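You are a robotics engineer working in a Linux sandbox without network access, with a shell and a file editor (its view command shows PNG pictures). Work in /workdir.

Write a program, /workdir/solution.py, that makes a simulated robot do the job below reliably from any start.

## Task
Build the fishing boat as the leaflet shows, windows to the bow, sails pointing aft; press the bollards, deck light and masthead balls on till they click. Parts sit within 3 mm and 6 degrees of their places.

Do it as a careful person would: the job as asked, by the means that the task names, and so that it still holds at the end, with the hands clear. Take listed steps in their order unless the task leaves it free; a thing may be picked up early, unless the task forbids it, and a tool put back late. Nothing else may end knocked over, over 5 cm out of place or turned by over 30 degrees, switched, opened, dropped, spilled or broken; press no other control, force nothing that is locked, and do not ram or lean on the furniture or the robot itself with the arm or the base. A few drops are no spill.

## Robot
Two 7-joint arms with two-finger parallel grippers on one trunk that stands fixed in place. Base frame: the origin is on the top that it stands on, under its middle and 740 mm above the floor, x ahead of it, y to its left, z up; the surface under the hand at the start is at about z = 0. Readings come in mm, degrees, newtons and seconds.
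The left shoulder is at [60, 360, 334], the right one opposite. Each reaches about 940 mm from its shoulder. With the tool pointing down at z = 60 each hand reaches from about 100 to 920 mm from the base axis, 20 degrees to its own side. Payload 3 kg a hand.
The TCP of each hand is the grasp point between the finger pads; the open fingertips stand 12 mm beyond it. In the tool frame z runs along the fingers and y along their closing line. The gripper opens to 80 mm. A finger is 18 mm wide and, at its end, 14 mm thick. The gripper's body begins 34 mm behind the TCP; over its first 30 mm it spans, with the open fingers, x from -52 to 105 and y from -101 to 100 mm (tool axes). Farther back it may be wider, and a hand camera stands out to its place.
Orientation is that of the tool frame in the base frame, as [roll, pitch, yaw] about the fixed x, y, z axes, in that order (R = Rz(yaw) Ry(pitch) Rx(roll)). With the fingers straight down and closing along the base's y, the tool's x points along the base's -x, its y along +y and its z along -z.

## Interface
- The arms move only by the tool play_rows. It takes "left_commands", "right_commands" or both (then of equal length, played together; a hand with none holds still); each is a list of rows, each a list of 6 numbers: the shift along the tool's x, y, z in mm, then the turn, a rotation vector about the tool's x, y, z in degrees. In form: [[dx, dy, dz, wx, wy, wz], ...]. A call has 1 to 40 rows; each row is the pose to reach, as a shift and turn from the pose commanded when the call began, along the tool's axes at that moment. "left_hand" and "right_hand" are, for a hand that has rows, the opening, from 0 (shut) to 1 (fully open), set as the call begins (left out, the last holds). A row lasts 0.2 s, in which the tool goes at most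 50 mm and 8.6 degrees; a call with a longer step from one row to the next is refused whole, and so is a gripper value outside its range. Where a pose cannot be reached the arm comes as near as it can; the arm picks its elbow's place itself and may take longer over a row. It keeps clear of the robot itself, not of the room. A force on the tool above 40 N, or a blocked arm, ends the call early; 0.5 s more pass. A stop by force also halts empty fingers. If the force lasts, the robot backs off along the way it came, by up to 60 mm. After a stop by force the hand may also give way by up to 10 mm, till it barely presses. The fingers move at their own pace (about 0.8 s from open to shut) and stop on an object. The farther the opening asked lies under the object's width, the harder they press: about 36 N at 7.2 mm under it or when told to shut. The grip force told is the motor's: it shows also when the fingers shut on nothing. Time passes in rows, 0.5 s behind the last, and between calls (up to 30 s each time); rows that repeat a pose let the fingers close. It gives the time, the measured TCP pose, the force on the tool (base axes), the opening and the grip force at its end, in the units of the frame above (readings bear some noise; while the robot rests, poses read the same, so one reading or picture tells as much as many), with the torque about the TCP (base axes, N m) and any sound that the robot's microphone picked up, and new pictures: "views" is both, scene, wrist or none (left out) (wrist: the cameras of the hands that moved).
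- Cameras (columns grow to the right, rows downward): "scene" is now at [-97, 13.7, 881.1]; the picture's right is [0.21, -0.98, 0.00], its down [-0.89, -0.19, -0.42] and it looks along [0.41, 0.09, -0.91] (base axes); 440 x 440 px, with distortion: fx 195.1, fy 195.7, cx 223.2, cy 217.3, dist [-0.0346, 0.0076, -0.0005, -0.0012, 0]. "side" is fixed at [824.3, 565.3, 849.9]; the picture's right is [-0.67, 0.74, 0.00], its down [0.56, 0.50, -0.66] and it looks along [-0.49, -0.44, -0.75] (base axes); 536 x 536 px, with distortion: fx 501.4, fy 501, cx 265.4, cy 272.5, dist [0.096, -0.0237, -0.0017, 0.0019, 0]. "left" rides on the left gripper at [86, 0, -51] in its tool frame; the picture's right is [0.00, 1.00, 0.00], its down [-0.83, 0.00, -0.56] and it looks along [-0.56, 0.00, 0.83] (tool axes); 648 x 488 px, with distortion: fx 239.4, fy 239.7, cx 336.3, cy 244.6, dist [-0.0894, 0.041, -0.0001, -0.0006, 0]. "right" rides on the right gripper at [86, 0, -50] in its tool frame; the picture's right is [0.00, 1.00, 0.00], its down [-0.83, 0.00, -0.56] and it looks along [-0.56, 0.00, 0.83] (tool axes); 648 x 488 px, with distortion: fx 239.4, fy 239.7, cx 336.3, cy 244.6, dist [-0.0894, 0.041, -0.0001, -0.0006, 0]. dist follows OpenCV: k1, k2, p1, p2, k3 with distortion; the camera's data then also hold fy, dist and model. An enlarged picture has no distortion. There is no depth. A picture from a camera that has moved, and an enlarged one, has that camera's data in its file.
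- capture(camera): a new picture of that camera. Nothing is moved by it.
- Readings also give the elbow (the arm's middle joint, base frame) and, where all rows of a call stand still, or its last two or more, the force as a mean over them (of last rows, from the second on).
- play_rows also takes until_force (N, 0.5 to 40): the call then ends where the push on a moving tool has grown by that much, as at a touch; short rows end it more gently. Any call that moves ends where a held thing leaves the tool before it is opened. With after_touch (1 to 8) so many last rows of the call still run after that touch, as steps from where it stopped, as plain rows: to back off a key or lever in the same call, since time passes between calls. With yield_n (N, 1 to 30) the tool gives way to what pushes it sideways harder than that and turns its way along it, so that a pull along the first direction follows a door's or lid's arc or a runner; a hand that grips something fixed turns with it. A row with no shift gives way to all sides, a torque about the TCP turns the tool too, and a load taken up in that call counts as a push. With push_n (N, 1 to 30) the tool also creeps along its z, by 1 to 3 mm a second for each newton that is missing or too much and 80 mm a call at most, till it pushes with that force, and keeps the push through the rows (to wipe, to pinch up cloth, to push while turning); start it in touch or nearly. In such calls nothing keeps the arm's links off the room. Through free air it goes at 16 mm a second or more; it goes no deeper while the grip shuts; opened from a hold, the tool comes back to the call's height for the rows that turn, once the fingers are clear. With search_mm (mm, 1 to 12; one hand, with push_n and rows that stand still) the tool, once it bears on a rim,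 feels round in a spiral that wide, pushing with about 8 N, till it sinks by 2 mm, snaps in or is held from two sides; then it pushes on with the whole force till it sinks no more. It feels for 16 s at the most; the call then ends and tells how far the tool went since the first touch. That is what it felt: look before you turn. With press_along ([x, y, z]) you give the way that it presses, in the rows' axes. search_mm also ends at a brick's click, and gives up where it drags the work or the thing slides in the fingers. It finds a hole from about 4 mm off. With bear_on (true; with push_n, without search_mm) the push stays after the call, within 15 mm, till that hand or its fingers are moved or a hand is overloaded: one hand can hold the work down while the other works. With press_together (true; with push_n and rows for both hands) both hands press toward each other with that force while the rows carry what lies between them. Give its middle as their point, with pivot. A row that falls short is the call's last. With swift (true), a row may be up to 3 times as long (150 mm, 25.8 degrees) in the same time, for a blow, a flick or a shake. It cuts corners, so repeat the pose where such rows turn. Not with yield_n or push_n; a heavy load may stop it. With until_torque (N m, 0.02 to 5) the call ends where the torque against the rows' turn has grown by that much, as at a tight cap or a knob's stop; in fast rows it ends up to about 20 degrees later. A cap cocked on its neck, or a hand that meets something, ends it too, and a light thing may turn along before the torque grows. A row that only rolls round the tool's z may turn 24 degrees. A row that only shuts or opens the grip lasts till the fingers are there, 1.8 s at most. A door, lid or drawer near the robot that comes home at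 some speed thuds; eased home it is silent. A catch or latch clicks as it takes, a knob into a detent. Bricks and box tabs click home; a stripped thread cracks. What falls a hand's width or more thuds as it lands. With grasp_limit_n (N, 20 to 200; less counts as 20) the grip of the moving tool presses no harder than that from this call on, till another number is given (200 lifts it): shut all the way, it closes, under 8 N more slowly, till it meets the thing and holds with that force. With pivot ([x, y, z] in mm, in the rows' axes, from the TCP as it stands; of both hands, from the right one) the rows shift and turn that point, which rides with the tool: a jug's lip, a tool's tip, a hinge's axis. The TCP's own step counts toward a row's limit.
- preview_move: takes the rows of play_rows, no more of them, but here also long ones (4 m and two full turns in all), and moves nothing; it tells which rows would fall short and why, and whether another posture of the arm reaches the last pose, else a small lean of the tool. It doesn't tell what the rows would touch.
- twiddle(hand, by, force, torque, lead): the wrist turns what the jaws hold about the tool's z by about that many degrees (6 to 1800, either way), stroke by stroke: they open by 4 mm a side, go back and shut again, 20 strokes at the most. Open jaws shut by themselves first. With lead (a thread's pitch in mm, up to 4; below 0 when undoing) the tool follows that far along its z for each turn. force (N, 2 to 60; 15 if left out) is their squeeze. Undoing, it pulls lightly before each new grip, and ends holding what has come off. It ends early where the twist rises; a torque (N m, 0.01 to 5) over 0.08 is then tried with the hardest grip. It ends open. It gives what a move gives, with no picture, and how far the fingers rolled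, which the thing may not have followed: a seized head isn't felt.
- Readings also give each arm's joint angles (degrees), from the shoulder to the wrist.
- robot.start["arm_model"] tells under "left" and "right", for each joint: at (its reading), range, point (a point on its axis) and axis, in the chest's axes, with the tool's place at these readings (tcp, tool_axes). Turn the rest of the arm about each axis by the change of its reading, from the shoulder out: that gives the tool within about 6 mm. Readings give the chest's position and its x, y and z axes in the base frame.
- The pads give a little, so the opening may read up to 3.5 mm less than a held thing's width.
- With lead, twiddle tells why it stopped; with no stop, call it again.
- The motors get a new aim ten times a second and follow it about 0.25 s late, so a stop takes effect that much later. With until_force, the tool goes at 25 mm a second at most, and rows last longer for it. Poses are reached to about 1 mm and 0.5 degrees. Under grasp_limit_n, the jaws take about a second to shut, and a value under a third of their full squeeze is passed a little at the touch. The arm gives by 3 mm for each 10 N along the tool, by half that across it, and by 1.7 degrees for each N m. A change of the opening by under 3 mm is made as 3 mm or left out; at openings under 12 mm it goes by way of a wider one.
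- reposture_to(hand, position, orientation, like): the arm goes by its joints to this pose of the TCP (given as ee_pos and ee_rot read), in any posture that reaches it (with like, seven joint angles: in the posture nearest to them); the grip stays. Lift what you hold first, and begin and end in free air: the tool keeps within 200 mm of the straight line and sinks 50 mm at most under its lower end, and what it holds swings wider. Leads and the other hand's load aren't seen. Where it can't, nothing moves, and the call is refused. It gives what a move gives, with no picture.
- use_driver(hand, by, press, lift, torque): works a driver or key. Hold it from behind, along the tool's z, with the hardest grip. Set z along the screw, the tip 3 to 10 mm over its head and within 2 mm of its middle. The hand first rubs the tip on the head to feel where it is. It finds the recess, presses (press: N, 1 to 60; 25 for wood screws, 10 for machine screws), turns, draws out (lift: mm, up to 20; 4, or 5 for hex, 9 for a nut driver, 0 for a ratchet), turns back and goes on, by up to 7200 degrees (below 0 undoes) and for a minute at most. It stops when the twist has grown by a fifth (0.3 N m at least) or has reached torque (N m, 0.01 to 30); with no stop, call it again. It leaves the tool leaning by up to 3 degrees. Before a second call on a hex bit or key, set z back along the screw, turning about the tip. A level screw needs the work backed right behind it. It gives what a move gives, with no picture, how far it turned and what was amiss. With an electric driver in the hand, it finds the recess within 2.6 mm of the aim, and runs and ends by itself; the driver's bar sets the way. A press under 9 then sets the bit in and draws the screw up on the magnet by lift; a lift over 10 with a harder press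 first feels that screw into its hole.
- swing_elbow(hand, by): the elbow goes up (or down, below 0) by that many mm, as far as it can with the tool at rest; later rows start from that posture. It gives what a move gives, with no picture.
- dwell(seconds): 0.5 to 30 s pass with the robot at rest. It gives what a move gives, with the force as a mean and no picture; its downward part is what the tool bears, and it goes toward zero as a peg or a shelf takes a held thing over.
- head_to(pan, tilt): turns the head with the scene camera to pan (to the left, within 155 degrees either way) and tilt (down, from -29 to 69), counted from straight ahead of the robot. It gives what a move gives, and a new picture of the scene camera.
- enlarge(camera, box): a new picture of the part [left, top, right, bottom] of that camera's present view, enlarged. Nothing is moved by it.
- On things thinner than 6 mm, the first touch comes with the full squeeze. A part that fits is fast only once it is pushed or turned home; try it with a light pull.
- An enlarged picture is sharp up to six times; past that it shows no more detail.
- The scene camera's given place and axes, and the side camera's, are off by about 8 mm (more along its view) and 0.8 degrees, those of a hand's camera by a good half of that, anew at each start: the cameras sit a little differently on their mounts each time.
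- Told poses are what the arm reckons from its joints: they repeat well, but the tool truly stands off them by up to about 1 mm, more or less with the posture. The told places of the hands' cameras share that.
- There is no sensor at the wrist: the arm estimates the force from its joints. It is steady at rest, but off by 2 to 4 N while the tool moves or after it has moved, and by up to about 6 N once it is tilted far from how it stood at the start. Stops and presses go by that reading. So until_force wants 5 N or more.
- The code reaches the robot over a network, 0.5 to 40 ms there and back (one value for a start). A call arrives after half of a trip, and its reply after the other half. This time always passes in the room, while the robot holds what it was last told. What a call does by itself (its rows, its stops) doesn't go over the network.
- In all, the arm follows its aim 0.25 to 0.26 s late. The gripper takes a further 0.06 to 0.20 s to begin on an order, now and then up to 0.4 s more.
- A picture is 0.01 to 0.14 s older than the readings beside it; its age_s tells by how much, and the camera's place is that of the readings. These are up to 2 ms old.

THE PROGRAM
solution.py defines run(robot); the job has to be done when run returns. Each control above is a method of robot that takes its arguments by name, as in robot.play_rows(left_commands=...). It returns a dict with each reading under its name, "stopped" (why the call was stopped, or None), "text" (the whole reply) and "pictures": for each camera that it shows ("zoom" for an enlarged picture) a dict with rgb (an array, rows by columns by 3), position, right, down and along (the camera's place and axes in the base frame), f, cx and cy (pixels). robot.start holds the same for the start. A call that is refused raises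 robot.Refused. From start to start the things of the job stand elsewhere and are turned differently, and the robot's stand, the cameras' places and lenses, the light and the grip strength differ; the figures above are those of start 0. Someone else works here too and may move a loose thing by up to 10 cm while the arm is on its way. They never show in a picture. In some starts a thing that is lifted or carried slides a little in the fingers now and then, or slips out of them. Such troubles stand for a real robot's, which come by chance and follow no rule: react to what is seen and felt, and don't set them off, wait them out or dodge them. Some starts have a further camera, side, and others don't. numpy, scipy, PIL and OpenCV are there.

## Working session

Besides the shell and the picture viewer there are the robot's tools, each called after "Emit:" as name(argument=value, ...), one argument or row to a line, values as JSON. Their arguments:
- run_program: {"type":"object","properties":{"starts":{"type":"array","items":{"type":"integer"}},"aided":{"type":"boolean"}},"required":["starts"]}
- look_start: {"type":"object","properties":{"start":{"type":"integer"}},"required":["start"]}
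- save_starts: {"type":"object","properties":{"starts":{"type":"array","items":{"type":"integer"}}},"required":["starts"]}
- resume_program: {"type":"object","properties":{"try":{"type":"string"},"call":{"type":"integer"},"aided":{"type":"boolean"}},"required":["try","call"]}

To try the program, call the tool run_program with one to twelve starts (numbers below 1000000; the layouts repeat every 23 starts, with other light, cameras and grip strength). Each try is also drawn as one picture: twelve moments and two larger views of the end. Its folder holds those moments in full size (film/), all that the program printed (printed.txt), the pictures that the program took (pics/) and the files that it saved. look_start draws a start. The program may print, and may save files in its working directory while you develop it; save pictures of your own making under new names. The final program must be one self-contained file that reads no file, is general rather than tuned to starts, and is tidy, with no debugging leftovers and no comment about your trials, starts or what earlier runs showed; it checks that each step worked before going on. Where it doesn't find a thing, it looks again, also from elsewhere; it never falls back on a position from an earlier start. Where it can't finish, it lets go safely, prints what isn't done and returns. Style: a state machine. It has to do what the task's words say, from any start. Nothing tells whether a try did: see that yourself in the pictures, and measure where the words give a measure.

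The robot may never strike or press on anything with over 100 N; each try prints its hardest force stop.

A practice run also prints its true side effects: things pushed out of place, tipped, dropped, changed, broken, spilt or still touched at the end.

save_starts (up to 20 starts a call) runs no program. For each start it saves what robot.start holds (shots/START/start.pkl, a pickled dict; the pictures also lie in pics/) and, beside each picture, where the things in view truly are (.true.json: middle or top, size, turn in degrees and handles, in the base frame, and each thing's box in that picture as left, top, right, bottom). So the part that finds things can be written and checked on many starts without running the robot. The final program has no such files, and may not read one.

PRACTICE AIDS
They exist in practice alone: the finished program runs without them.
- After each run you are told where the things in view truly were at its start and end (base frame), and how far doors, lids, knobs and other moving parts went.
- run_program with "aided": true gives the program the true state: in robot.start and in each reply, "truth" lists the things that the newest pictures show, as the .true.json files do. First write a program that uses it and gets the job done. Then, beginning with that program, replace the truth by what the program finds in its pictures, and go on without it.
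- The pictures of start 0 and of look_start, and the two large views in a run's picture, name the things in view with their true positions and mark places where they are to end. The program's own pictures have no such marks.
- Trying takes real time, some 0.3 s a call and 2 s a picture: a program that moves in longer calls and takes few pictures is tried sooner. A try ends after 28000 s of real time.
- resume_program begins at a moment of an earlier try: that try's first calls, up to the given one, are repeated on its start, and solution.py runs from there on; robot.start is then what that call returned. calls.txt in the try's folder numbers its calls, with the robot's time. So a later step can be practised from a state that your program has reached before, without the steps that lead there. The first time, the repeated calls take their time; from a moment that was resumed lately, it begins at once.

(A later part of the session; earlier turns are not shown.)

```bash
cd /workdir && python3 - <<'E'
p='src/i_scout.py'; s=open(p).read()
s=s.replace('''        self.strangers = [] ''','''        self.searched = np.zeros(len(self.cells), bool)     # those that a hand's camera has seen from near by
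        self.strangers = [] ''')
a=s.index("    def note_bare"); b=s.index("    def map_clutter")
s=s[:a]+'''    def note_bare(self, view):
        """Notes which cells the picture shows bare; returns those that it shows from well above."""
        rays = self.cells - view.eye
        shown = np.flatnonzero(np.linalg.norm(rays[:, :2], axis=1) < -1.2 * rays[:, 2])
        shown = shown[view.shows(self.cells[shown], self.world.screens(self.world.clutter), 6)]
        self.seen[shown] = True
        self.bare[shown] |= view.sample(view.mask("table"), self.cells[shown])
        return shown

    def next_target(self, last_seen=None):
        """The point of the table that is most worth a look, or None once all of it has been searched."""
        world = self.world
        left = np.flatnonzero(~self.searched & world.on_table(self.cells, 20) & (self.cells[:, 0] > 0))
        left = left[~screened(4000 * UP, self.cells[left], world.screens(world.fixtures[-1:]), 8)]
        if len(left) < 4:
            return None
        worth = np.zeros(len(self.cells))
        worth[left] = np.where(self.bare[left], 1, 6)
        hub = world.hull.pose[:3, 3] if last_seen is None else last_seen
        worth /= 1 + (np.linalg.norm(self.cells[:, :2] - hub[:2], axis=1) / (350 if last_seen is None else 120)) ** 4
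        worth = ndimage.gaussian_filter(worth.reshape(len(self.axes[0]), -1), 7).ravel()
        target = self.cells[left[worth[left].argmax()]]
        self.searched |= np.linalg.norm(self.cells - target, axis=1) < 35
        return target

'''+s[b:]
s=s.replace('''        self.note_bare(view)
        return True''','''        self.searched[self.note_bare(view)] = True
        return True''')
open(p,'w').write(s)
E
cat > src/j_builder.py <<'E'

# ---------------------------------------------------------------- the job


class State(enum.Enum):
    LOOK_ROUND = enum.auto()
    CALIBRATE = enum.auto()
    SEARCH = enum.auto()
    PLAN = enum.auto()
    GIVE_UP = enum.auto()
    DONE = enum.auto()


class Builder:
    """The state machine. Each state is a method that returns the next state."""

    def __init__(self, robot):
        self.world = World(robot.start)
        self.hands = {arm: Hand(robot, self.world, arm) for arm in self.world.arms}
        self.planner = Planner(self.world)
        self.scout = Scout(robot, self.world)
        self.scout.measure_table(self.scout.head_view(robot.start["pictures"]["scene"]), 250)
        self.uncalibrated = list(self.hands.values())
        self.overview = None

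    def run(self):
        state = State.LOOK_ROUND
        while state is not State.DONE:
            state = getattr(self, state.name.lower())()

    def park(self, hand, posture=None):
        for rest in self.planner.rests(hand.arm) if posture is None else [posture]:
            if self.world.arm_room(hand.arm, rest, hand.arm.spheres, [hand.load])[0] > 0:
                return hand.travel(rest)
        raise Blocked(f"no place to park the {hand.name} arm")

    def go_and_look(self, point, distance, hands=None, **how):
        """Brings a hand's camera to where it sees the point; returns that hand, or None if neither gets there."""
        options = []
        for hand in hands or self.hands.values():
            idle = self.planner.rests(self.world.other(hand.arm))[0]
            reach = self.planner.viewpoint(hand.arm, point, distance, idle=idle, **how)
            if reach:
                options.append((reach.cost, hand, reach, idle))
        if not options:
            return None
        _, hand, reach, idle = min(options, key=lambda option: option[0])
        self.park(self.hands[self.world.other(hand.arm)], idle)
        hand.travel(reach.posture)
        return hand

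    def look_round(self):
        for hand in self.hands.values():
            self.park(hand)
        self.overview = self.scout.head_zoom()
        if not self.scout.find_furniture(self.overview):
            return State.GIVE_UP
        self.scout.measure_table(self.overview, 250)
        self.world.unknown = min(self.world.unknown, 110.0)
        return State.CALIBRATE if self.uncalibrated else State.SEARCH

    def calibrate(self):
        hand, hull = self.uncalibrated[0], self.world.hull.pose
        middle = carry(hull, DECK * UP)
        hull_views, finger_views = [], []
        for side in ((-1, 0), (0.3, hand.arm.side), (1, -0.5 * hand.arm.side)):
            if self.go_and_look(middle, 240, [hand], slants=(20, 10), side=side, skip=[self.world.hull]):
                hull_views.append(self.scout.wide(hand))
                finger_views.append(hand.look(hand.pose[:3, 3], 62))
        hull = calibrate(hand, hull, hull_views, finger_views) if len(hull_views) > 1 else None
        if hull is None:
            return State.GIVE_UP
        if len(self.uncalibrated) == len(self.hands):
            self.scout.realign(self.overview, hull)
        self.uncalibrated.remove(hand)
        self.scout.scan(hand)
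        if self.uncalibrated:
            return State.CALIBRATE
        self.scout.note_bare(self.overview)
        return State.SEARCH

    def search(self):
        if all(part.pose is not None for part in self.world.parts.values()):
            self.scout.map_clutter()
            return State.PLAN
        target = self.scout.next_target()
        if target is None:
            return State.GIVE_UP
        hand = self.go_and_look(target, 300)
        if hand and not self.scout.scan(hand):
            return State.LOOK_ROUND
        return State.SEARCH

    def plan(self):
        return State.DONE

    def give_up(self):
        return State.DONE


def run(robot):
    Builder(robot).run()
E
python3 - <<'E'
p='/workdir/src/g_plan.py'; s=open(p).read()
s=s.replace("slants=(10, 25, 40), skip=(), side=None):","slants=(10, 25, 40), skip=(), side=None, idle=None):")
s=s.replace("return self.reach(arm, poses, costs, [], 80)","return self.reach(arm, poses, costs, [], 80, idle=idle)")
open(p,'w').write(s)
E
cat > dev/tail.py <<'E'

# ======== development harness
import pickle, time, traceback, json, sys
np.set_printoptions(precision=1,suppress=True,linewidth=220)
OPT=dict(stop=None)
class Rec:
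    def __init__(s,robot):
        s._r=robot; s.Refused=robot.Refused; s.start=robot.start; s.n=0; s.t=robot.start['time']; s.truth=robot.start.get('truth')
        s.f=open('calls.pkl','wb') if not getattr(robot,'offline',0) else None
        s._dump('start',{},robot.start)
    def _dump(s,name,k,r):
        if s.f is None: return
        if isinstance(r,dict):
            r=dict(r); r['pictures']={c:{a:b for a,b in p.items() if a!='rgb'} for c,p in r.get('pictures',{}).items()}
        pickle.dump((s.n,name,k,r),s.f); s.f.flush()
    def __getattr__(s,name):
        fn=getattr(s._r,name)
        def call(**k):
            s.n+=1
            try: r=fn(**k)
            except s.Refused as e:
                s._dump(name,k,str(e)); print(f'   [{s.n}] REFUSED',name,e); raise
            s._dump(name,k,r); s.t=r.get('time',s.t)
            if r.get('truth'): s.truth=r['truth']
            if name=='play_rows':
                h='left' if 'left_commands' in k else 'right'
                o={a:b for a,b in k.items() if not a.endswith('commands')}; rows=k[h+'_commands']
                extra=[l for l in r['text'].split('\n') if not l.startswith(('left_','right_','time','chest','head pan'))]
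                print(f'   [{s.n}] {h[0]} rows{len(rows)}',np.array(rows[-1]),{a:(round(b,2) if isinstance(b,float) else b) for a,b in o.items()},'->',r[h+'_ee_pos'],'F',r[h+'_ft_force'],'w',r[h+'_grip_width'],r[h+'_grip_force'],' '.join(extra)[:330])
            elif r.get('stopped'): print(f'   [{s.n}] STOPPED',name,r['stopped'])
            return r
        return call
REC=None
def say(*a): print(f'[{REC.n}]',*a)
def pp(P): return 'None' if P is None else '(%.2f %.2f %.2f | yaw %.1f lean %.1f)'%(*P[:3,3],yaw_of(P),lean_of(P))
def kname(k):
    return next((s.name for s in STEPS if s.kind is k),None) or {id(HULL):'hull',id(RACK):'rack',id(LEAFLET):'leaflet'}.get(id(k),'?')
def spy(owner,name,show):
    fn=owner[name] if isinstance(owner,dict) else getattr(owner,name)
    def w(*a,**k):
        t0=time.process_time(); r=fn(*a,**k); m=show(r,*a,**k)
        if m: say(f'  {name}:',m,'%.1fs'%(time.process_time()-t0))
        return r
    if isinstance(owner,dict): owner[name]=w
    else: setattr(owner,name,w)
G=globals()
def sg(r): return f'{kname(r.kind)} {pp(r.pose)} cover {r.cover:.2f} share {r.share:.2f}'
spy(G,'examine',lambda r,*a,**k:sg(r) if r.cover>0 else None)
spy(G,'settle',lambda r,*a,**k:sg(r) if r.kind in(HULL,RACK,LEAFLET) else None)
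spy(G,'calibrate',lambda r,h,*a:f'{h.name} {pp(r)} corr {np.round(h.correction[:3,3],2).tolist()} {np.round(spin_of(h.correction),2).tolist()} mount {np.round(h.mount[:3,3],2).tolist()}')
spy(G,'find_route',lambda r,w,arm,g,*a:f'{arm.name} '+('NONE' if r is None else f'{len(r)} legs to {np.round(g)} tcp {np.round(arm.tool(g)[:3,3])}'))
spy(Scout,'track',lambda r,s,v,t:None if r is None else f'{kname(t.kind)} {r} {pp(t.pose)}')
spy(Scout,'identify',lambda r,s,h,p,rad:f'{p} r{rad:.0f} '+('STRANGER' if s.strangers and s.strangers[-1] is p else ''))
spy(Scout,'next_target',lambda r,s,*a:f'{r} missing {[k.name for k,p in s.world.parts.items() if p.pose is None]}')
def snapshot(b):
    W=b.world; names={id(p):s.name for s,p in W.parts.items()}; names.update({id(W.hull):'hull',id(W.rack):'rack',id(W.leaflet):'leaflet'})
    L=lambda P:None if P is None else np.asarray(P).tolist()
    return dict(things={names[id(t)]:(L(t.local),names.get(id(t.parent))) for t in [W.hull,W.rack,W.leaflet,*W.parts.values()]},table=L(W.table),clutter=[L(c.shape.solids[0]) for c in W.clutter],
        hands={h.name:dict(correction=L(h.correction),mount=L(h.mount),green=L(h.green),q=L(W.postures[h.arm]),grip=L(h.grip),load=names.get(id(h.load))) for h in b.hands.values()},strangers=L(b.scout.strangers),head=L(b.scout.head_correction),
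        done=[s.name for s in STEPS if s not in getattr(b,'todo',STEPS)],call=REC.n)
def restore(W,d):
    by={s.name:p for s,p in W.parts.items()}; by.update(hull=W.hull,rack=W.rack,leaflet=W.leaflet)
    for n,(P,par) in d['things'].items(): by[n].local=None if P is None else np.array(P); by[n].parent=by.get(par)
    W.table=np.array(d['table']); W.clutter=[fixture([np.array(c)]) for c in d['clutter']]; W.unknown=0.0
    return by
def watch_states():
    for st in State:
        if st is State.DONE: continue
        def make(name,fn):
            def w(b):
                step=b.todo[0].name if getattr(b,'todo',None) else ''
                say('==',name,step,'t=%.0f'%REC.t)
                if name=='plan' and REC.f:
                    open('snaps.jsonl','a').write(json.dumps(snapshot(b))+'\n')
                    if not getattr(b,'shown',0):
                        b.shown=1
                        for s,p in b.world.parts.items(): print('     ',s.name,pp(p.pose))
                        print('      table',b.world.table.ravel(),'clutter',[(c.shape.low,c.shape.high) for c in b.world.clutter])
                if OPT['stop'] and OPT['stop'](name,step): return State.DONE
                try: return fn(b)
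                except Blocked as e: say('BLOCKED',e); raise
            return w
        setattr(Builder,st.name.lower(),make(st.name.lower(),getattr(Builder,st.name.lower())))
watch_states()
def run(robot):
    global REC
    REC=Rec(robot); t0=time.time()
    b=G['B']=Builder(REC)
    try:
        if OPT.get('resume'):
            d=OPT['resume']; by=restore(b.world,d); REC.n=d['call']
            for h in b.hands.values():
                e=d['hands'][h.name]; h.correction,h.mount,h.green=(np.array(e[k]) for k in('correction','mount','green'))
                if e['load']: h.load,h.grip=by[e['load']],np.array(e['grip'])
            b.scout.strangers=[np.array(p) for p in d['strangers']]; b.scout.head_correction=np.array(d['head']); b.uncalibrated=[]
            b.todo=[s for s in STEPS if s.name not in d['done']]
            b.run(State.PLAN)
        else: b.run()
    except Exception:
        if getattr(robot,'offline',0): raise
        traceback.print_exc(file=sys.stdout)
    say('END sim %.0f real %.0f cpu %.0f'%(REC.t,time.time()-t0,time.process_time()))
E
cat > dev/replay.py <<'E'
import sys,pickle,glob
sys.path.insert(0,'/workdir')
import build, cv2
from mont import mont
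exec(compile(build.text(['/workdir/dev/tail.py']),'/workdir/dev/_all.py','exec')); open('/workdir/dev/_all.py','w').write(build.text(['/workdir/dev/tail.py']))
exec('def draw'+open('/workdir/dev/lib.py').read().split('def draw')[1])
def rundir(n): return glob.glob(f'/workdir/runs/{int(n):03d}_*')[0]
def calls_of(n):
    f=open(rundir(n)+'/calls.pkl','rb'); out=[]
    while True:
        try: out.append(pickle.load(f))
        except EOFError: return out
def with_pics(n,k,r):
    r=dict(r); r['pictures']={c:dict(p,rgb=cv2.imread(f'{rundir(n)}/pics/{k:03d}_{c}.png')[:,:,::-1].copy()) for c,p in r['pictures'].items()}; return r
class End(BaseException): pass
class Fake:
    offline=1
    class Refused(Exception): pass
    def __init__(s,n,upto=10**9):
        s.run=n; s.c=calls_of(n); s.i=0; s.start=with_pics(n,0,s.c[0][3]); s.upto=upto
    def __getattr__(s,name):
        def call(**k):
            s.i+=1
            if s.i>=len(s.c) or s.c[s.i][0]>s.upto: raise End('end of record')
            n,nm,kk,r=s.c[s.i]
            if nm!=name: raise End(f'diverged at {n}: {name} instead of {nm}')
            if isinstance(r,str): raise s.Refused(r)
            return with_pics(s.run,n,r)
        return call
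def replay(n,upto=10**9):
    try: run(Fake(n,upto))
    except End as e: print(e)
    return B
if __name__=='__main__': replay(*map(int,sys.argv[1:]))
E
cat > dev/dry.py <<'E'
from replay import *
import traceback
class Dry:
    offline=1
    class Refused(Exception): pass
    def __init__(s,n):
        s.start=pickle.load(open(f'/workdir/shots/{n}/start.pkl','rb')); s.r={k:v for k,v in s.start.items() if k!='pictures'}
    def reposture_to(s,hand,position,orientation,like):
        s.r=dict(s.r); s.r[hand+'_ee_pos']=position; s.r[hand+'_ee_rot']=orientation; s.r[hand+'_joint angles']=like; s.r['stopped']=None; return s.r
    def enlarge(s,camera,box):
        if camera=='scene': print(box); return dict(pictures=dict(zoom=s.start['pictures']['scene']))
        return dict(pictures=dict(zoom=s.start['pictures'][camera]))
    def capture(s,camera): return dict(pictures={camera:s.start['pictures'][camera]})
for n in sys.argv[1:]:
    try: run(Dry(int(n)))
    except Exception: traceback.print_exc()
E
cd dev && python3 dry.py 0 1
```

```text
[0] == look_round  t=0
[0]   find_route: right 1 legs to [  0. -45.   0. 105.   0. 120. -45.] tcp [ 274. -360.  672.] 0.0s
[2]   find_route: left 1 legs to [  0. -45.   0. 105.   0. 120. -45.] tcp [274. 360. 672.] 0.0s
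[96, 82, 383, 369]
[5]   settle: hull (284.29 37.52 -0.00 | yaw -87.0 lean 0.0) cover 0.75 share 0.58 0.1s
[5]   settle: leaflet (557.40 126.83 0.00 | yaw -2.3 lean 0.0) cover 0.67 share 0.68 0.1s
[5]   settle: rack (437.60 276.03 -0.00 | yaw -84.0 lean 0.0) cover 0.83 share 0.68 0.1s
[5] == calibrate  t=0
[5]   find_route: right 1 legs to [ 59.  -4.   1. 140.   7.  51.  35.] tcp [279.  36. 225.] 0.0s
[9]   find_route: right 1 legs to [  52.   -8.    9.  148.    2.   32. -181.] tcp [287.  42. 225.] 0.0s
[12]   find_route: right 1 legs to [ 65.  -7.  -3. 144. -12.  42. -89.] tcp [289.  36. 225.] 0.0s
[15]   calibrate: right (285.39 22.63 0.00 | yaw -91.9 lean 0.0) corr [0.75, -0.26, -4.33] [0.1, 0.1, 0.56] mount [86.41, -0.69, -50.51] 0.7s
[16]   track: rack True (436.68 275.18 -0.00 | yaw -87.3 lean 0.0) 0.1s
[16]   track: leaflet True (555.81 127.92 0.00 | yaw -1.7 lean 0.0) 0.0s
[17]   examine: winch drum (486.08 60.72 -0.00 | yaw 0.0 lean 0.0) cover 0.60 share 0.73 0.2s
[17]   examine: port bollard (492.03 64.71 -0.00 | yaw 0.0 lean 0.0) cover 0.25 share 0.73 0.1s
[17]   identify: [490.2  64.3  12. ] r6  0.3s
[18]   examine: fore masthead ball (374.53 128.58 -0.00 | yaw -0.0 lean 0.0) cover 0.85 share 0.99 0.0s
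[18]   identify: [375.9 128.4  12. ] r11  0.1s
[19]   examine: deck light (401.11 -94.17 8.00 | yaw 3.1 lean 90.0) cover 0.89 share 0.84 0.1s
[19]   examine: mast collar (411.33 -90.20 -0.00 | yaw 0.0 lean 0.0) cover 0.74 share 0.59 0.1s
[19]   identify: [411.9 -91.2  12. ] r15  0.4s
[20]   examine: wheelhouse (433.14 -171.21 -0.00 | yaw -67.7 lean 0.0) cover 0.90 share 0.95 0.1s
[20]   examine: deck light (413.02 -189.67 8.00 | yaw -155.7 lean 90.0) cover 0.31 share 0.35 0.2s
[20]   identify: [ 433.8 -172.8   12. ] r47  0.5s
[21]   examine: orange fish load (538.48 -182.41 -0.00 | yaw 127.6 lean 0.0) cover 0.68 share 0.91 0.2s
[21]   examine: smokestack (554.95 -178.34 12.75 | yaw -141.6 lean 90.0) cover 0.28 share 0.47 0.1s
[21]   identify: [ 536.9 -179.3   12. ] r38  0.5s
[22]   examine: port bollard (395.83 -323.51 7.50 | yaw 78.6 lean 90.0) cover 0.56 share 0.47 0.3s
[22]   examine: smokestack (401.65 -320.83 0.00 | yaw -0.0 lean 0.0) cover 0.79 share 0.90 0.0s
[22]   identify: [ 402.4 -312.8   12. ] r24  0.5s
[23]   examine: deck light (390.71 421.64 8.00 | yaw 77.8 lean 90.0) cover 0.68 share 0.74 0.1s
[23]   examine: mast collar (388.78 414.61 16.00 | yaw 0.0 lean 180.0) cover 0.69 share 0.88 0.1s
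[23]   identify: [390.2 411.5  12. ] r24  0.4s
[24]   examine: deckhouse (669.45 -345.01 -0.00 | yaw 25.2 lean 0.0) cover 0.39 share 0.41 0.9s
[24]   examine: smokestack (645.32 -304.71 -0.00 | yaw 0.0 lean 0.0) cover 0.27 share 0.29 0.3s
[24]   examine: fore masthead ball (643.35 -336.40 0.00 | yaw -0.0 lean 0.0) cover 0.48 share 0.61 0.3s
[24]   identify: [ 630.5 -318.7   12. ] r9  1.5s
[25]   examine: deckhouse (663.46 -344.27 0.00 | yaw 42.3 lean 0.0) cover 0.40 share 0.38 0.9s
[25]   examine: smokestack (648.96 -313.32 12.75 | yaw 133.0 lean 90.0) cover 0.50 share 0.35 0.3s
[25]   identify: [ 655.4 -310.8   12. ] r18 STRANGER 1.3s
[26]   examine: deckhouse (659.92 -349.02 0.00 | yaw 24.3 lean 0.0) cover 0.38 share 0.42 0.9s
[26]   examine: fore masthead ball (636.41 -349.46 7.40 | yaw 95.2 lean 90.0) cover 0.52 share 0.67 0.3s
[26]   identify: [ 624.9 -342.3   12. ] r13  1.2s
[27]   examine: deckhouse (647.78 -325.99 45.00 | yaw 39.8 lean 90.0) cover 0.52 share 0.46 0.9s
[27]   examine: smokestack (664.64 -340.57 12.75 | yaw -108.5 lean 90.0) cover 0.41 share 0.51 0.3s
[27]   examine: fore masthead ball (643.51 -336.66 0.00 | yaw -0.0 lean 0.0) cover 0.50 share 0.62 0.3s
[27]   identify: [ 638.1 -339.7   12. ] r27  1.6s
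[27] == calibrate  t=0
[27]   find_route: right 1 legs to [  0. -45.   0. 105.   0. 120. -45.] tcp [ 274. -360.  672.] 0.0s
[29]   find_route: left 1 legs to [ 55. -12.   0. 149.   6.  50.  31.] tcp [281.  24. 225.] 0.0s
[33]   find_route: left 1 legs to [  55.  -17.    1.  157.    2.   32. -185.] tcp [288.  18. 225.] 0.0s
[36]   find_route: left 1 legs to [ 59. -15.  -1. 154. -13.  41. -93.] tcp [290.  24. 225.] 0.0s
[39]   calibrate: left None corr [0.0, 0.0, 0.0] [0.0, 0.0, 0.0] mount [88.71, -1.4, -51.35] 0.5s
[39] == give_up  t=0
[39] END sim 0 real 8 cpu 12
[0] == look_round  t=0
[0]   find_route: right 1 legs to [  0. -45.   0. 105.   0. 120. -45.] tcp [ 274. -360.  672.] 0.0s
[2]   find_route: left 1 legs to [  0. -45.   0. 105.   0. 120. -45.] tcp [274. 360. 672.] 0.0s
[76, 60, 385, 369]
[5]   settle: hull (342.11 57.36 -0.00 | yaw 89.2 lean 0.0) cover 0.83 share 0.53 0.1s
[5]   settle: leaflet (569.63 121.65 0.00 | yaw -3.8 lean 0.0) cover 0.77 share 0.89 0.0s
[5]   settle: rack (407.94 413.41 -0.00 | yaw -88.7 lean 0.0) cover 0.88 share 0.66 0.1s
[5] == calibrate  t=0
[5]   find_route: right 1 legs to [ 61.   3.  -6. 130.   6.  53.  31.] tcp [337.  56. 225.] 0.0s
[9]   find_route: right 1 legs to [  52.   -1.    4.  140.    1.   33. -185.] tcp [345.  62. 225.] 0.0s
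[12]   find_route: right 1 legs to [ 72.   2. -15. 132.  -9.  50. -57.] tcp [345.  53. 225.] 0.0s
[15]   calibrate: right None corr [0.0, 0.0, 0.0] [0.0, 0.0, 0.0] mount [86.7, -0.8, -50.5] 0.3s
[15] == give_up  t=0
[15] END sim 0 real 1 cpu 14
```

```bash
cd /workdir && python3 - <<'E'
p='src/i_scout.py'; s=open(p).read()
s=s.replace('''def examine(view, kind, point, reach):
    """The best Sighting of a part of that kind whose middle is seen about where the point is."""
    best, pixel = None, view.project(point)
    for rest, period in kind.rests:
''','''def ringed(view, sighting):
    """How much of what the picture shows close round a sighting is bare table."""
    shape, middle = sighting.kind.shape, carry(sighting.pose, sighting.kind.shape.middle)
    rim = view.ground(view.project(carry(sighting.pose, shape.corners)), middle[2]) - middle
    ways = circle(1, 0, count=48)
    ring = middle + ways * ((rim @ ways.T).max(0)[:, None] + 3)
    ring = ring[view.shows(ring, view.screens, 3)]
    return (view.sample(view.mask("table"), ring).sum() + 1) / (len(ring) + 2)


def examine(view, kind, point, reach, tumbled=False):
    """The best Sighting of a part of that kind whose middle is seen about where the point is."""
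    best, pixel = None, view.project(point)
    for rest, period in kind.rests if tumbled else kind.rests[:1 + kind.topples]:
''')
s=s.replace('''        if best.score > 1.55 or best.cover == 0:
            break
''','''        if best.score > 1.7:
            break
''')
s=s.replace("examine(view, kind, point, 6 + 0.6 * kind.shape.radius) for kind in kinds\n                     if view","examine(view, kind, point, 6 + 0.6 * kind.shape.radius, kind in self.tumbled)\n                     for kind in kinds if view")
s=s.replace("if best is None or not best.credible:","if best is None or not best.credible or ringed(view, best) < 0.6:")
s=s.replace('''        self.head_correction = np.eye(4)
''','''        self.tumbled = set()                            # the kinds of parts that may lie any way up
        self.head_correction = np.eye(4)
''')
open(p,'w').write(s)
p='src/d_kit.py'; s=open(p).read()
s=s.replace('''        if self.topples:
            ways = ways[1::-1]
''','''        if self.topples or self.reversible:
            ways = ways[1::-1] if self.topples else ways[:2]
''')
s=s.replace('''    topples: bool = False           # left loose, it rather lies than stands
''','''    topples: bool = False           # left loose, it rather lies than stands
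    reversible: bool = False        # it is the same upside down
''')
s=s.replace("widths=(22,), holds=(13, 16), grippable=(0, 22))","widths=(22,), holds=(13, 16), grippable=(0, 22), reversible=True)")
s=s.replace("widths=(19,), holds=(10,), grippable=(0, 16))","widths=(19,), holds=(10,), grippable=(0, 16), reversible=True)")
open(p,'w').write(s)
p='dev/tail.py'; s=open(p).read()
s=s.replace("spy(G,'settle'","spy(G,'ringed',lambda r,*a:f'{r:.2f}')\nspy(G,'settle'")
open(p,'w').write(s)
E
cd dev && python3 dry.py 0 | tail -32 | head -24; cd .. && python3 build.py dev/tail.py
```

```text
[20]   identify: [ 433.8 -172.8   12. ] r47  0.5s
[21]   examine: orange fish load (538.48 -182.41 -0.00 | yaw 127.6 lean 0.0) cover 0.68 share 0.91 0.2s
[21]   examine: smokestack (541.02 -185.49 0.00 | yaw 0.0 lean 0.0) cover 0.31 share 0.24 0.0s
[21]   ringed: 0.98 0.0s
[21]   identify: [ 536.9 -179.3   12. ] r38  0.4s
[22]   examine: port bollard (406.03 -314.55 0.00 | yaw -0.0 lean 0.0) cover 0.53 share 0.30 0.1s
[22]   examine: smokestack (401.65 -320.83 0.00 | yaw -0.0 lean 0.0) cover 0.79 share 0.90 0.0s
[22]   ringed: 0.98 0.0s
[22]   identify: [ 402.4 -312.8   12. ] r24  0.2s
[23]   examine: deck light (390.71 421.64 8.00 | yaw 77.8 lean 90.0) cover 0.68 share 0.74 0.2s
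[23]   examine: mast collar (388.78 415.58 0.00 | yaw 0.0 lean 0.0) cover 0.69 share 0.75 0.0s
[23]   ringed: 0.95 0.0s
[23]   identify: [390.2 411.5  12. ] r24  0.3s
[24]   examine: deckhouse (669.45 -345.01 -0.00 | yaw 25.2 lean 0.0) cover 0.39 share 0.41 0.2s
[24]   examine: smokestack (645.32 -304.71 -0.00 | yaw 0.0 lean 0.0) cover 0.27 share 0.29 0.0s
[24]   examine: fore masthead ball (643.35 -336.40 0.00 | yaw -0.0 lean 0.0) cover 0.48 share 0.61 0.0s
[24]   ringed: 0.02 0.0s
[24]   identify: [ 630.5 -318.7   12. ] r9 STRANGER 0.4s
[25]   examine: deckhouse (663.46 -344.27 0.00 | yaw 42.3 lean 0.0) cover 0.40 share 0.38 0.2s
[25]   examine: smokestack (665.60 -322.53 -0.00 | yaw -0.0 lean 0.0) cover 0.44 share 0.21 0.1s
[25]   identify: [ 655.4 -310.8   12. ] r18 STRANGER 0.5s
[26]   examine: deckhouse (659.92 -349.02 0.00 | yaw 24.3 lean 0.0) cover 0.38 share 0.42 0.2s
[26]   examine: fore masthead ball (637.40 -359.83 0.00 | yaw 0.0 lean 0.0) cover 0.44 share 0.38 0.0s
[26]   identify: [ 624.9 -342.3   12. ] r13 STRANGER 0.3s
```

Emit:
run_program(
  starts=[0,3,10],
  aided=true,
)

```text
start 0: the program ran to its end; ended at 90 s after 94 calls; force stops 0; side effects: none; picture: runs/009_start0/film.png
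truly, at the start (base frame, mm): boat hull middle [285.0, 40.0, 68.0], turned -90.0 degrees; deckhouse middle [132.0, -169.0, 13.0], turned -37.0 degrees; wheelhouse middle [432.0, -172.0, 16.0], turned -67.0 degrees; cabin roof middle [278.0, -305.0, 8.0], turned -59.0 degrees; red side lamp middle [362.0, 593.0, 9.0], turned -5.0 degrees; green side lamp middle [371.0, 528.0, 9.0], turned -174.0 degrees; smokestack middle [400.0, -322.0, 23.0], turned 97.0 degrees; teal fish load middle [105.0, -67.0, 12.0], turned -122.0 degrees; orange fish load middle [537.0, -183.0, 12.0], turned 130.0 degrees; winch drum middle [486.0, 61.0, 11.0], turned 165.0 degrees; mast middle [474.0, 205.0, 82.0], turned -88.0 degrees; orange sail middle [403.0, 239.0, 54.0], turned -88.0 degrees; mast middle [469.0, 355.0, 82.0], turned -88.0 degrees; white sail middle [399.0, 342.0, 48.0], turned -88.0 degrees; mast collar middle [390.0, 416.0, 8.0], turned -80.0 degrees; deck light middle [410.0, -94.0, 8.0], turned 17.0 degrees
truly, at the end (base frame, mm): boat hull middle [285.0, 40.0, 68.0], turned -90.0 degrees; deckhouse middle [132.0, -169.0, 13.0], turned -37.0 degrees; wheelhouse middle [432.0, -172.0, 16.0], turned -67.0 degrees; cabin roof middle [278.0, -305.0, 8.0], turned -59.0 degrees; red side lamp middle [362.0, 593.0, 9.0], turned -5.0 degrees; green side lamp middle [371.0, 528.0, 9.0], turned -174.0 degrees; smokestack middle [400.0, -322.0, 23.0], turned 97.0 degrees; teal fish load middle [105.0, -67.0, 12.0], turned -122.0 degrees; orange fish load middle [537.0, -183.0, 12.0], turned 130.0 degrees; winch drum middle [486.0, 61.0, 11.0], turned 165.0 degrees; mast middle [474.0, 205.0, 82.0], turned -88.0 degrees; orange sail middle [403.0, 239.0, 54.0],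 turned -88.0 degrees; mast middle [469.0, 355.0, 82.0], turned -88.0 degrees; white sail middle [399.0, 342.0, 48.0], turned -88.0 degrees; mast collar middle [390.0, 416.0, 8.0], turned -80.0 degrees; deck light middle [410.0, -94.0, 8.0], turned 17.0 degrees

[77]   examine: green side lamp (372.02 527.79 -0.00 | yaw -0.0 lean 0.0) cover 0.91 share 0.73 0.0s
[77]   ringed: 0.98 0.0s
[77]   identify: [371.5 528.5  12. ] r12  0.1s
[78]   examine: port bollard (371.43 134.91 0.00 | yaw -0.0 lean 0.0) cover 0.26 share 0.31 0.0s
[78]   examine: fore masthead ball (374.67 127.62 -0.00 | yaw -0.0 lean 0.0) cover 0.73 share 0.88 0.0s
[78]   ringed: 0.98 0.0s
[78]   identify: [369.5 141.8  12. ] r9  0.1s
[78] == search  t=74
[78]   next_target: [ 290. -430.    0.] missing ['red side lamp'] 0.0s
[78]   find_route: left 1 legs to [  0. -45.   0. 105.   0. 120. -45.] tcp [274. 360. 672.] 0.0s
[80]   find_route: right 1 legs to [-16. -34.  -2. 166.  -0.  65.   3.] tcp [ 302. -434.  220.] 0.0s
[84]   examine: deckhouse (131.42 -169.86 0.00 | yaw 143.1 lean 0.0) cover 0.29 share 0.80 0.1s
[84]   examine: smokestack (171.98 -186.37 -0.00 | yaw 0.0 lean 0.0) cover 0.50 share 0.05 0.0s
[84]   identify: [ 170.4 -202.3   12. ] r24 STRANGER 0.2s
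[85]   examine: deckhouse (395.93 -570.56 0.00 | yaw 150.5 lean 0.0) cover 0.38 share 0.01 0.1s
[85]   identify: [ 416.3 -558.4   12. ] r12 STRANGER 0.2s
[86]   examine: deckhouse (399.57 -575.39 -0.00 | yaw -0.1 lean 0.0) cover 0.26 share 0.16 0.1s
[86]   identify: [ 412.6 -576.1   12. ] r7 STRANGER 0.2s
[86] == search  t=82
[86]   next_target: [550. 320.   0.] missing ['red side lamp'] 0.0s
[86]   find_route: right 1 legs to [  0. -45.   0. 105.   0. 120. -45.] tcp [ 274. -360.  672.] 0.0s
[88]   find_route: left 1 legs to [  7.  10.  -3. 120.   2.  68.   3.] tcp [562. 320. 220.] 0.0s
[91]   track: rack True (436.91 279.33 -0.00 | yaw -87.9 lean 0.0) 0.1s
[91]   track: leaflet True (553.84 129.63 0.00 | yaw -3.6 lean 0.0) 0.0s
[92]   examine: fore masthead ball (374.59 128.67 -0.00 | yaw -0.0 lean 0.0) cover 0.89 share 0.70 0.0s
[92]   ringed: 0.98 0.0s
[92]   identify: [382.5 139.9  12. ] r7  0.1s
[93]   examine: winch drum (486.15 61.24 0.00 | yaw -0.0 lean 0.0) cover 0.90 share 0.84 0.1s
[93]   examine: deck light (496.59 64.19 8.00 | yaw -176.6 lean 90.0) cover 0.37 share 0.50 0.1s
[93]   examine: mast collar (486.81 62.84 -0.00 | yaw 0.0 lean 0.0) cover 0.43 share 0.28 0.0s
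[93]   ringed: 0.98 0.0s
[93]   identify: [490.2  78.6  12. ] r6  0.3s
[94]   examine: red side lamp (361.81 593.41 -0.00 | yaw -0.0 lean 0.0) cover 0.92 share 0.75 0.0s
[94]   ringed: 0.98 0.0s
[94]   identify: [371.6 586.6  12. ] r15  0.1s
[94] == search  t=89
[94] == plan  t=89
[94] END sim 89 real 155 cpu 15

start 3: the program ran to its end; ended at 80 s after 89 calls; force stops 0; side effects: none; picture: runs/009_start3/film.png
truly, at the start (base frame, mm): boat hull middle [288.0, 55.0, 68.0], turned -90.0 degrees; deckhouse middle [217.0, -316.0, 13.0], turned 109.0 degrees; wheelhouse middle [456.0, -49.0, 16.0], turned 26.0 degrees; cabin roof middle [95.0, -175.0, 8.0], turned -119.0 degrees; red side lamp middle [429.0, 352.0, 9.0], turned 16.0 degrees; green side lamp middle [176.0, 403.0, 9.0], turned -78.0 degrees; smokestack middle [450.0, -247.0, 23.0], turned 58.0 degrees; teal fish load middle [429.0, -143.0, 12.0], turned -3.0 degrees; orange fish load middle [408.0, 70.0, 12.0], turned 96.0 degrees; winch drum middle [278.0, -207.0, 11.0], turned -127.0 degrees; mast middle [363.0, 430.0, 82.0], turned -66.0 degrees; orange sail middle [284.0, 434.0, 54.0], turned -66.0 degrees; mast middle [301.0, 567.0, 82.0], turned -66.0 degrees; white sail middle [242.0, 528.0, 48.0], turned -66.0 degrees; mast collar middle [491.0, 255.0, 8.0], turned -74.0 degrees; deck light middle [81.0, 43.0, 8.0], turned -80.0 degrees
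truly, at the end (base frame, mm): boat hull middle [288.0, 55.0, 68.0], turned -90.0 degrees; deckhouse middle [217.0, -316.0, 13.0], turned 109.0 degrees; wheelhouse middle [456.0, -49.0, 16.0], turned 26.0 degrees; cabin roof middle [95.0, -175.0, 8.0], turned -119.0 degrees; red side lamp middle [429.0, 352.0, 9.0], turned 16.0 degrees; green side lamp middle [176.0, 403.0, 9.0], turned -78.0 degrees; smokestack middle [450.0, -247.0, 23.0], turned 58.0 degrees; teal fish load middle [429.0, -143.0, 12.0], turned -3.0 degrees; orange fish load middle [408.0, 70.0, 12.0], turned 96.0 degrees; winch drum middle [278.0, -207.0, 11.0], turned -127.0 degrees; mast middle [363.0, 430.0, 82.0], turned -66.0 degrees; orange sail middle [284.0, 434.0, 54.0], turned -66.0 degrees; mast middle [301.0, 567.0, 82.0], turned -66.0 degrees; white sail middle [242.0, 528.0, 48.0], turned -66.0 degrees; mast collar middle [491.0, 255.0, 8.0], turned -74.0 degrees; deck light middle [81.0, 43.0, 8.0], turned -80.0 degrees

[68]   identify: [ 728.6 -299.3   12. ] r16 STRANGER 0.2s
[68] == search  t=53
[68]   next_target: [510. 400.   0.] missing ['deckhouse', 'green side lamp', 'aft masthead ball'] 0.0s
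[68]   find_route: right 1 legs to [  0. -45.   0. 105.   0. 120. -45.] tcp [ 274. -360.  672.] 0.0s
[70]   find_route: left 1 legs to [-14.   4.   7. 129.   4.  65.  11.] tcp [522. 404. 220.] 0.0s
[73]   track: rack True (300.74 483.79 -0.00 | yaw -65.7 lean 0.0) 0.1s
[73]   track: leaflet True (544.56 68.66 -0.00 | yaw 3.8 lean 0.0) 0.0s
[74]   examine: fore masthead ball (461.02 403.44 0.00 | yaw -0.0 lean 0.0) cover 0.93 share 0.84 0.0s
[74]   ringed: 0.98 0.0s
[74]   identify: [461.6 404.4  12. ] r11  0.1s
[75]   identify: [612.9 292.   12. ] r8 STRANGER 0.1s
[76]   examine: orange fish load (410.78 72.20 0.00 | yaw 84.5 lean 0.0) cover 0.48 share 0.42 0.1s
[76]   identify: [415.9  96.6  12. ] r18 STRANGER 0.2s
[76] == search  t=62
[76]   next_target: [220. 190.   0.] missing ['deckhouse', 'green side lamp'] 0.0s
[76]   find_route: left 1 legs to [  0. -45.   0. 105.   0. 120. -45.] tcp [274. 360. 672.] 0.0s
[78]   find_route: right 1 legs to [ 67.  22.   4. 104.   8.  70.  27.] tcp [230. 198. 220.] 0.0s
[81]   track: hull True (287.41 54.52 0.00 | yaw -89.7 lean 0.0) 0.1s
[81]   track: rack True (299.79 482.89 -0.00 | yaw -65.6 lean 0.0) 0.0s
[82]   examine: winch drum (171.74 391.41 -0.00 | yaw -0.0 lean 0.0) cover 0.34 share 0.11 0.1s
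[82]   examine: green side lamp (176.38 402.56 -0.00 | yaw -0.0 lean 0.0) cover 0.92 share 0.78 0.0s
[82]   ringed: 0.98 0.0s
[82]   identify: [176.5 401.   12. ] r14  0.1s
[82] == search  t=70
[82]   next_target: [  60. -210.    0.] missing ['deckhouse'] 0.0s
[82]   find_route: right 1 legs to [  0. -45.   0. 105.   0. 120. -45.] tcp [ 274. -360.  672.] 0.0s
[84]   find_route: left 1 legs to [ 44.  12.  34. 129.   8.  40. -89.] tcp [ 153. -176.  197.] 0.0s
[88]   examine: deckhouse (215.08 -319.25 0.00 | yaw 102.6 lean 0.0) cover 0.62 share 0.13 0.1s
[88]   examine: smokestack (230.03 -302.25 -0.00 | yaw -0.0 lean 0.0) cover 0.35 share 0.03 0.0s
[88]   identify: [ 207.2 -305.5   12. ] r7 STRANGER 0.2s
[89]   examine: deckhouse (216.56 -316.60 -0.00 | yaw 109.2 lean 0.0) cover 0.81 share 0.91 0.1s
[89]   examine: smokestack (239.86 -325.98 -0.00 | yaw -0.0 lean 0.0) cover 0.41 share 0.15 0.0s
[89]   ringed: 0.98 0.0s
[89]   identify: [ 220.9 -324.9   12. ] r69  0.2s
[89] == search  t=80
[89] == plan  t=80
[89] END sim 80 real 129 cpu 14

start 10: the program ran to its end; ended at 61 s after 74 calls; force stops 0; side effects: none; picture: runs/009_start10/film.png
truly, at the start (base frame, mm): boat hull middle [285.0, -111.0, 68.0], turned -90.0 degrees; deckhouse middle [342.0, -579.0, 13.0], turned 71.0 degrees; wheelhouse middle [425.0, -244.0, 16.0], turned 72.0 degrees; cabin roof middle [90.0, -233.0, 8.0], turned 14.0 degrees; red side lamp middle [163.0, -12.0, 9.0], turned 150.0 degrees; green side lamp middle [338.0, 114.0, 9.0], turned -166.0 degrees; smokestack middle [375.0, -425.0, 23.0], turned -120.0 degrees; teal fish load middle [407.0, -23.0, 12.0], turned 40.0 degrees; orange fish load middle [313.0, -340.0, 12.0], turned 82.0 degrees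; winch drum middle [426.0, -314.0, 11.0], turned 84.0 degrees; mast middle [389.0, 191.0, 82.0], turned -77.0 degrees; orange sail middle [313.0, 210.0, 54.0], turned -77.0 degrees; mast middle [356.0, 337.0, 82.0], turned -77.0 degrees; white sail middle [290.0, 312.0, 48.0], turned -77.0 degrees; mast collar middle [575.0, 186.0, 8.0], turned 80.0 degrees; deck light middle [247.0, -491.0, 8.0], turned -114.0 degrees
truly, at the end (base frame, mm): boat hull middle [285.0, -111.0, 68.0], turned -90.0 degrees; deckhouse middle [342.0, -579.0, 13.0], turned 71.0 degrees; wheelhouse middle [425.0, -244.0, 16.0], turned 72.0 degrees; cabin roof middle [90.0, -233.0, 8.0], turned 14.0 degrees; red side lamp middle [163.0, -12.0, 9.0], turned 150.0 degrees; green side lamp middle [338.0, 114.0, 9.0], turned -166.0 degrees; smokestack middle [375.0, -425.0, 23.0], turned -120.0 degrees; teal fish load middle [407.0, -23.0, 12.0], turned 40.0 degrees; orange fish load middle [313.0, -340.0, 12.0], turned 82.0 degrees; winch drum middle [426.0, -314.0, 11.0], turned 84.0 degrees; mast middle [389.0, 191.0, 82.0], turned -77.0 degrees; orange sail middle [313.0, 210.0, 54.0], turned -77.0 degrees; mast middle [356.0, 337.0, 82.0], turned -77.0 degrees; white sail middle [290.0, 312.0, 48.0], turned -77.0 degrees; mast collar middle [575.0, 186.0, 8.0], turned 80.0 degrees; deck light middle [247.0, -491.0, 8.0], turned -114.0 degrees
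fy: [ 346.4 -531.9   12. ] r6  0.2s
[60] == search  t=52
[60]   next_target: [540. 200.   0.] missing ['mast collar', 'aft masthead ball'] 0.0s
[60]   find_route: right 1 legs to [  0. -45.   0. 105.   0. 120. -45.] tcp [ 274. -360.  672.] 0.0s
[62]   find_route: left 1 legs to [ 18.  13.   1. 117.  -1.  69.  -1.] tcp [552. 196. 220.] 0.0s
[65]   track: rack True (346.09 257.15 -0.00 | yaw -77.0 lean 0.0) 0.1s
[66]   examine: fore masthead ball (552.48 280.24 -0.00 | yaw -0.0 lean 0.0) cover 0.92 share 0.79 0.0s
[66]   ringed: 0.98 0.0s
[66]   identify: [553.1 279.8  12. ] r12  0.1s
[67]   examine: port bollard (573.97 184.18 -0.00 | yaw 0.0 lean 0.0) cover 0.39 share 0.42 0.0s
[67]   examine: deck light (584.65 186.35 8.00 | yaw -0.4 lean 90.0) cover 0.53 share 0.32 0.1s
[67]   examine: mast collar (575.85 185.56 0.00 | yaw -0.0 lean 0.0) cover 0.84 share 0.61 0.0s
[67]   ringed: 0.98 0.0s
[67]   identify: [578.1 186.5  12. ] r16  0.3s
[68]   examine: teal fish load (408.00 -22.90 -0.00 | yaw 40.8 lean 0.0) cover 0.91 share 0.38 0.1s
[68]   examine: smokestack (414.79 -6.32 -0.00 | yaw -0.0 lean 0.0) cover 0.29 share 0.15 0.0s
[68]   ringed: 0.98 0.0s
[68]   identify: [421.   -4.3  12. ] r19  0.2s
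[69]   examine: teal fish load (407.28 -22.60 -0.00 | yaw 42.3 lean 0.0) cover 0.91 share 0.31 0.1s
[69]   examine: smokestack (413.70 -9.62 0.00 | yaw 0.0 lean 0.0) cover 0.29 share 0.16 0.0s
[69]   ringed: 0.98 0.0s
[69]   identify: [428.7 -10.4  12. ] r7  0.2s
[70]   identify: [340.7  15.1  12. ] r13 STRANGER 0.1s
[71]   examine: deckhouse (465.97 511.41 0.00 | yaw 174.9 lean 0.0) cover 0.66 share 0.11 0.1s
[71]   identify: [431.3 487.8  12. ] r7 STRANGER 0.2s
[72]   identify: [341.7 -15.8  12. ] r10 STRANGER 0.1s
[73]   examine: port bollard (563.13 -59.03 -0.00 | yaw 0.0 lean 0.0) cover 0.33 share 0.18 0.0s
[73]   examine: deckhouse (562.77 -53.17 0.00 | yaw 96.2 lean 0.0) cover 0.43 share 0.09 0.1s
[73]   examine: smokestack (557.92 -46.96 0.00 | yaw 0.0 lean 0.0) cover 0.25 share 0.20 0.0s
[73]   identify: [569.9 -68.5  12. ] r7 STRANGER 0.3s
[74]   examine: port bollard (558.19 -142.33 -0.00 | yaw 0.0 lean 0.0) cover 0.39 share 0.21 0.0s
[74]   examine: deckhouse (559.17 -95.41 -0.00 | yaw 96.6 lean 0.0) cover 0.42 share 0.11 0.1s
[74]   examine: smokestack (546.89 -137.85 -0.00 | yaw -0.0 lean 0.0) cover 0.28 share 0.14 0.0s
[74]   identify: [ 561.2 -129.    12. ] r17 STRANGER 0.3s
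[74] == search  t=59
[74] == plan  t=59
[74] END sim 59 real 107 cpu 13
```

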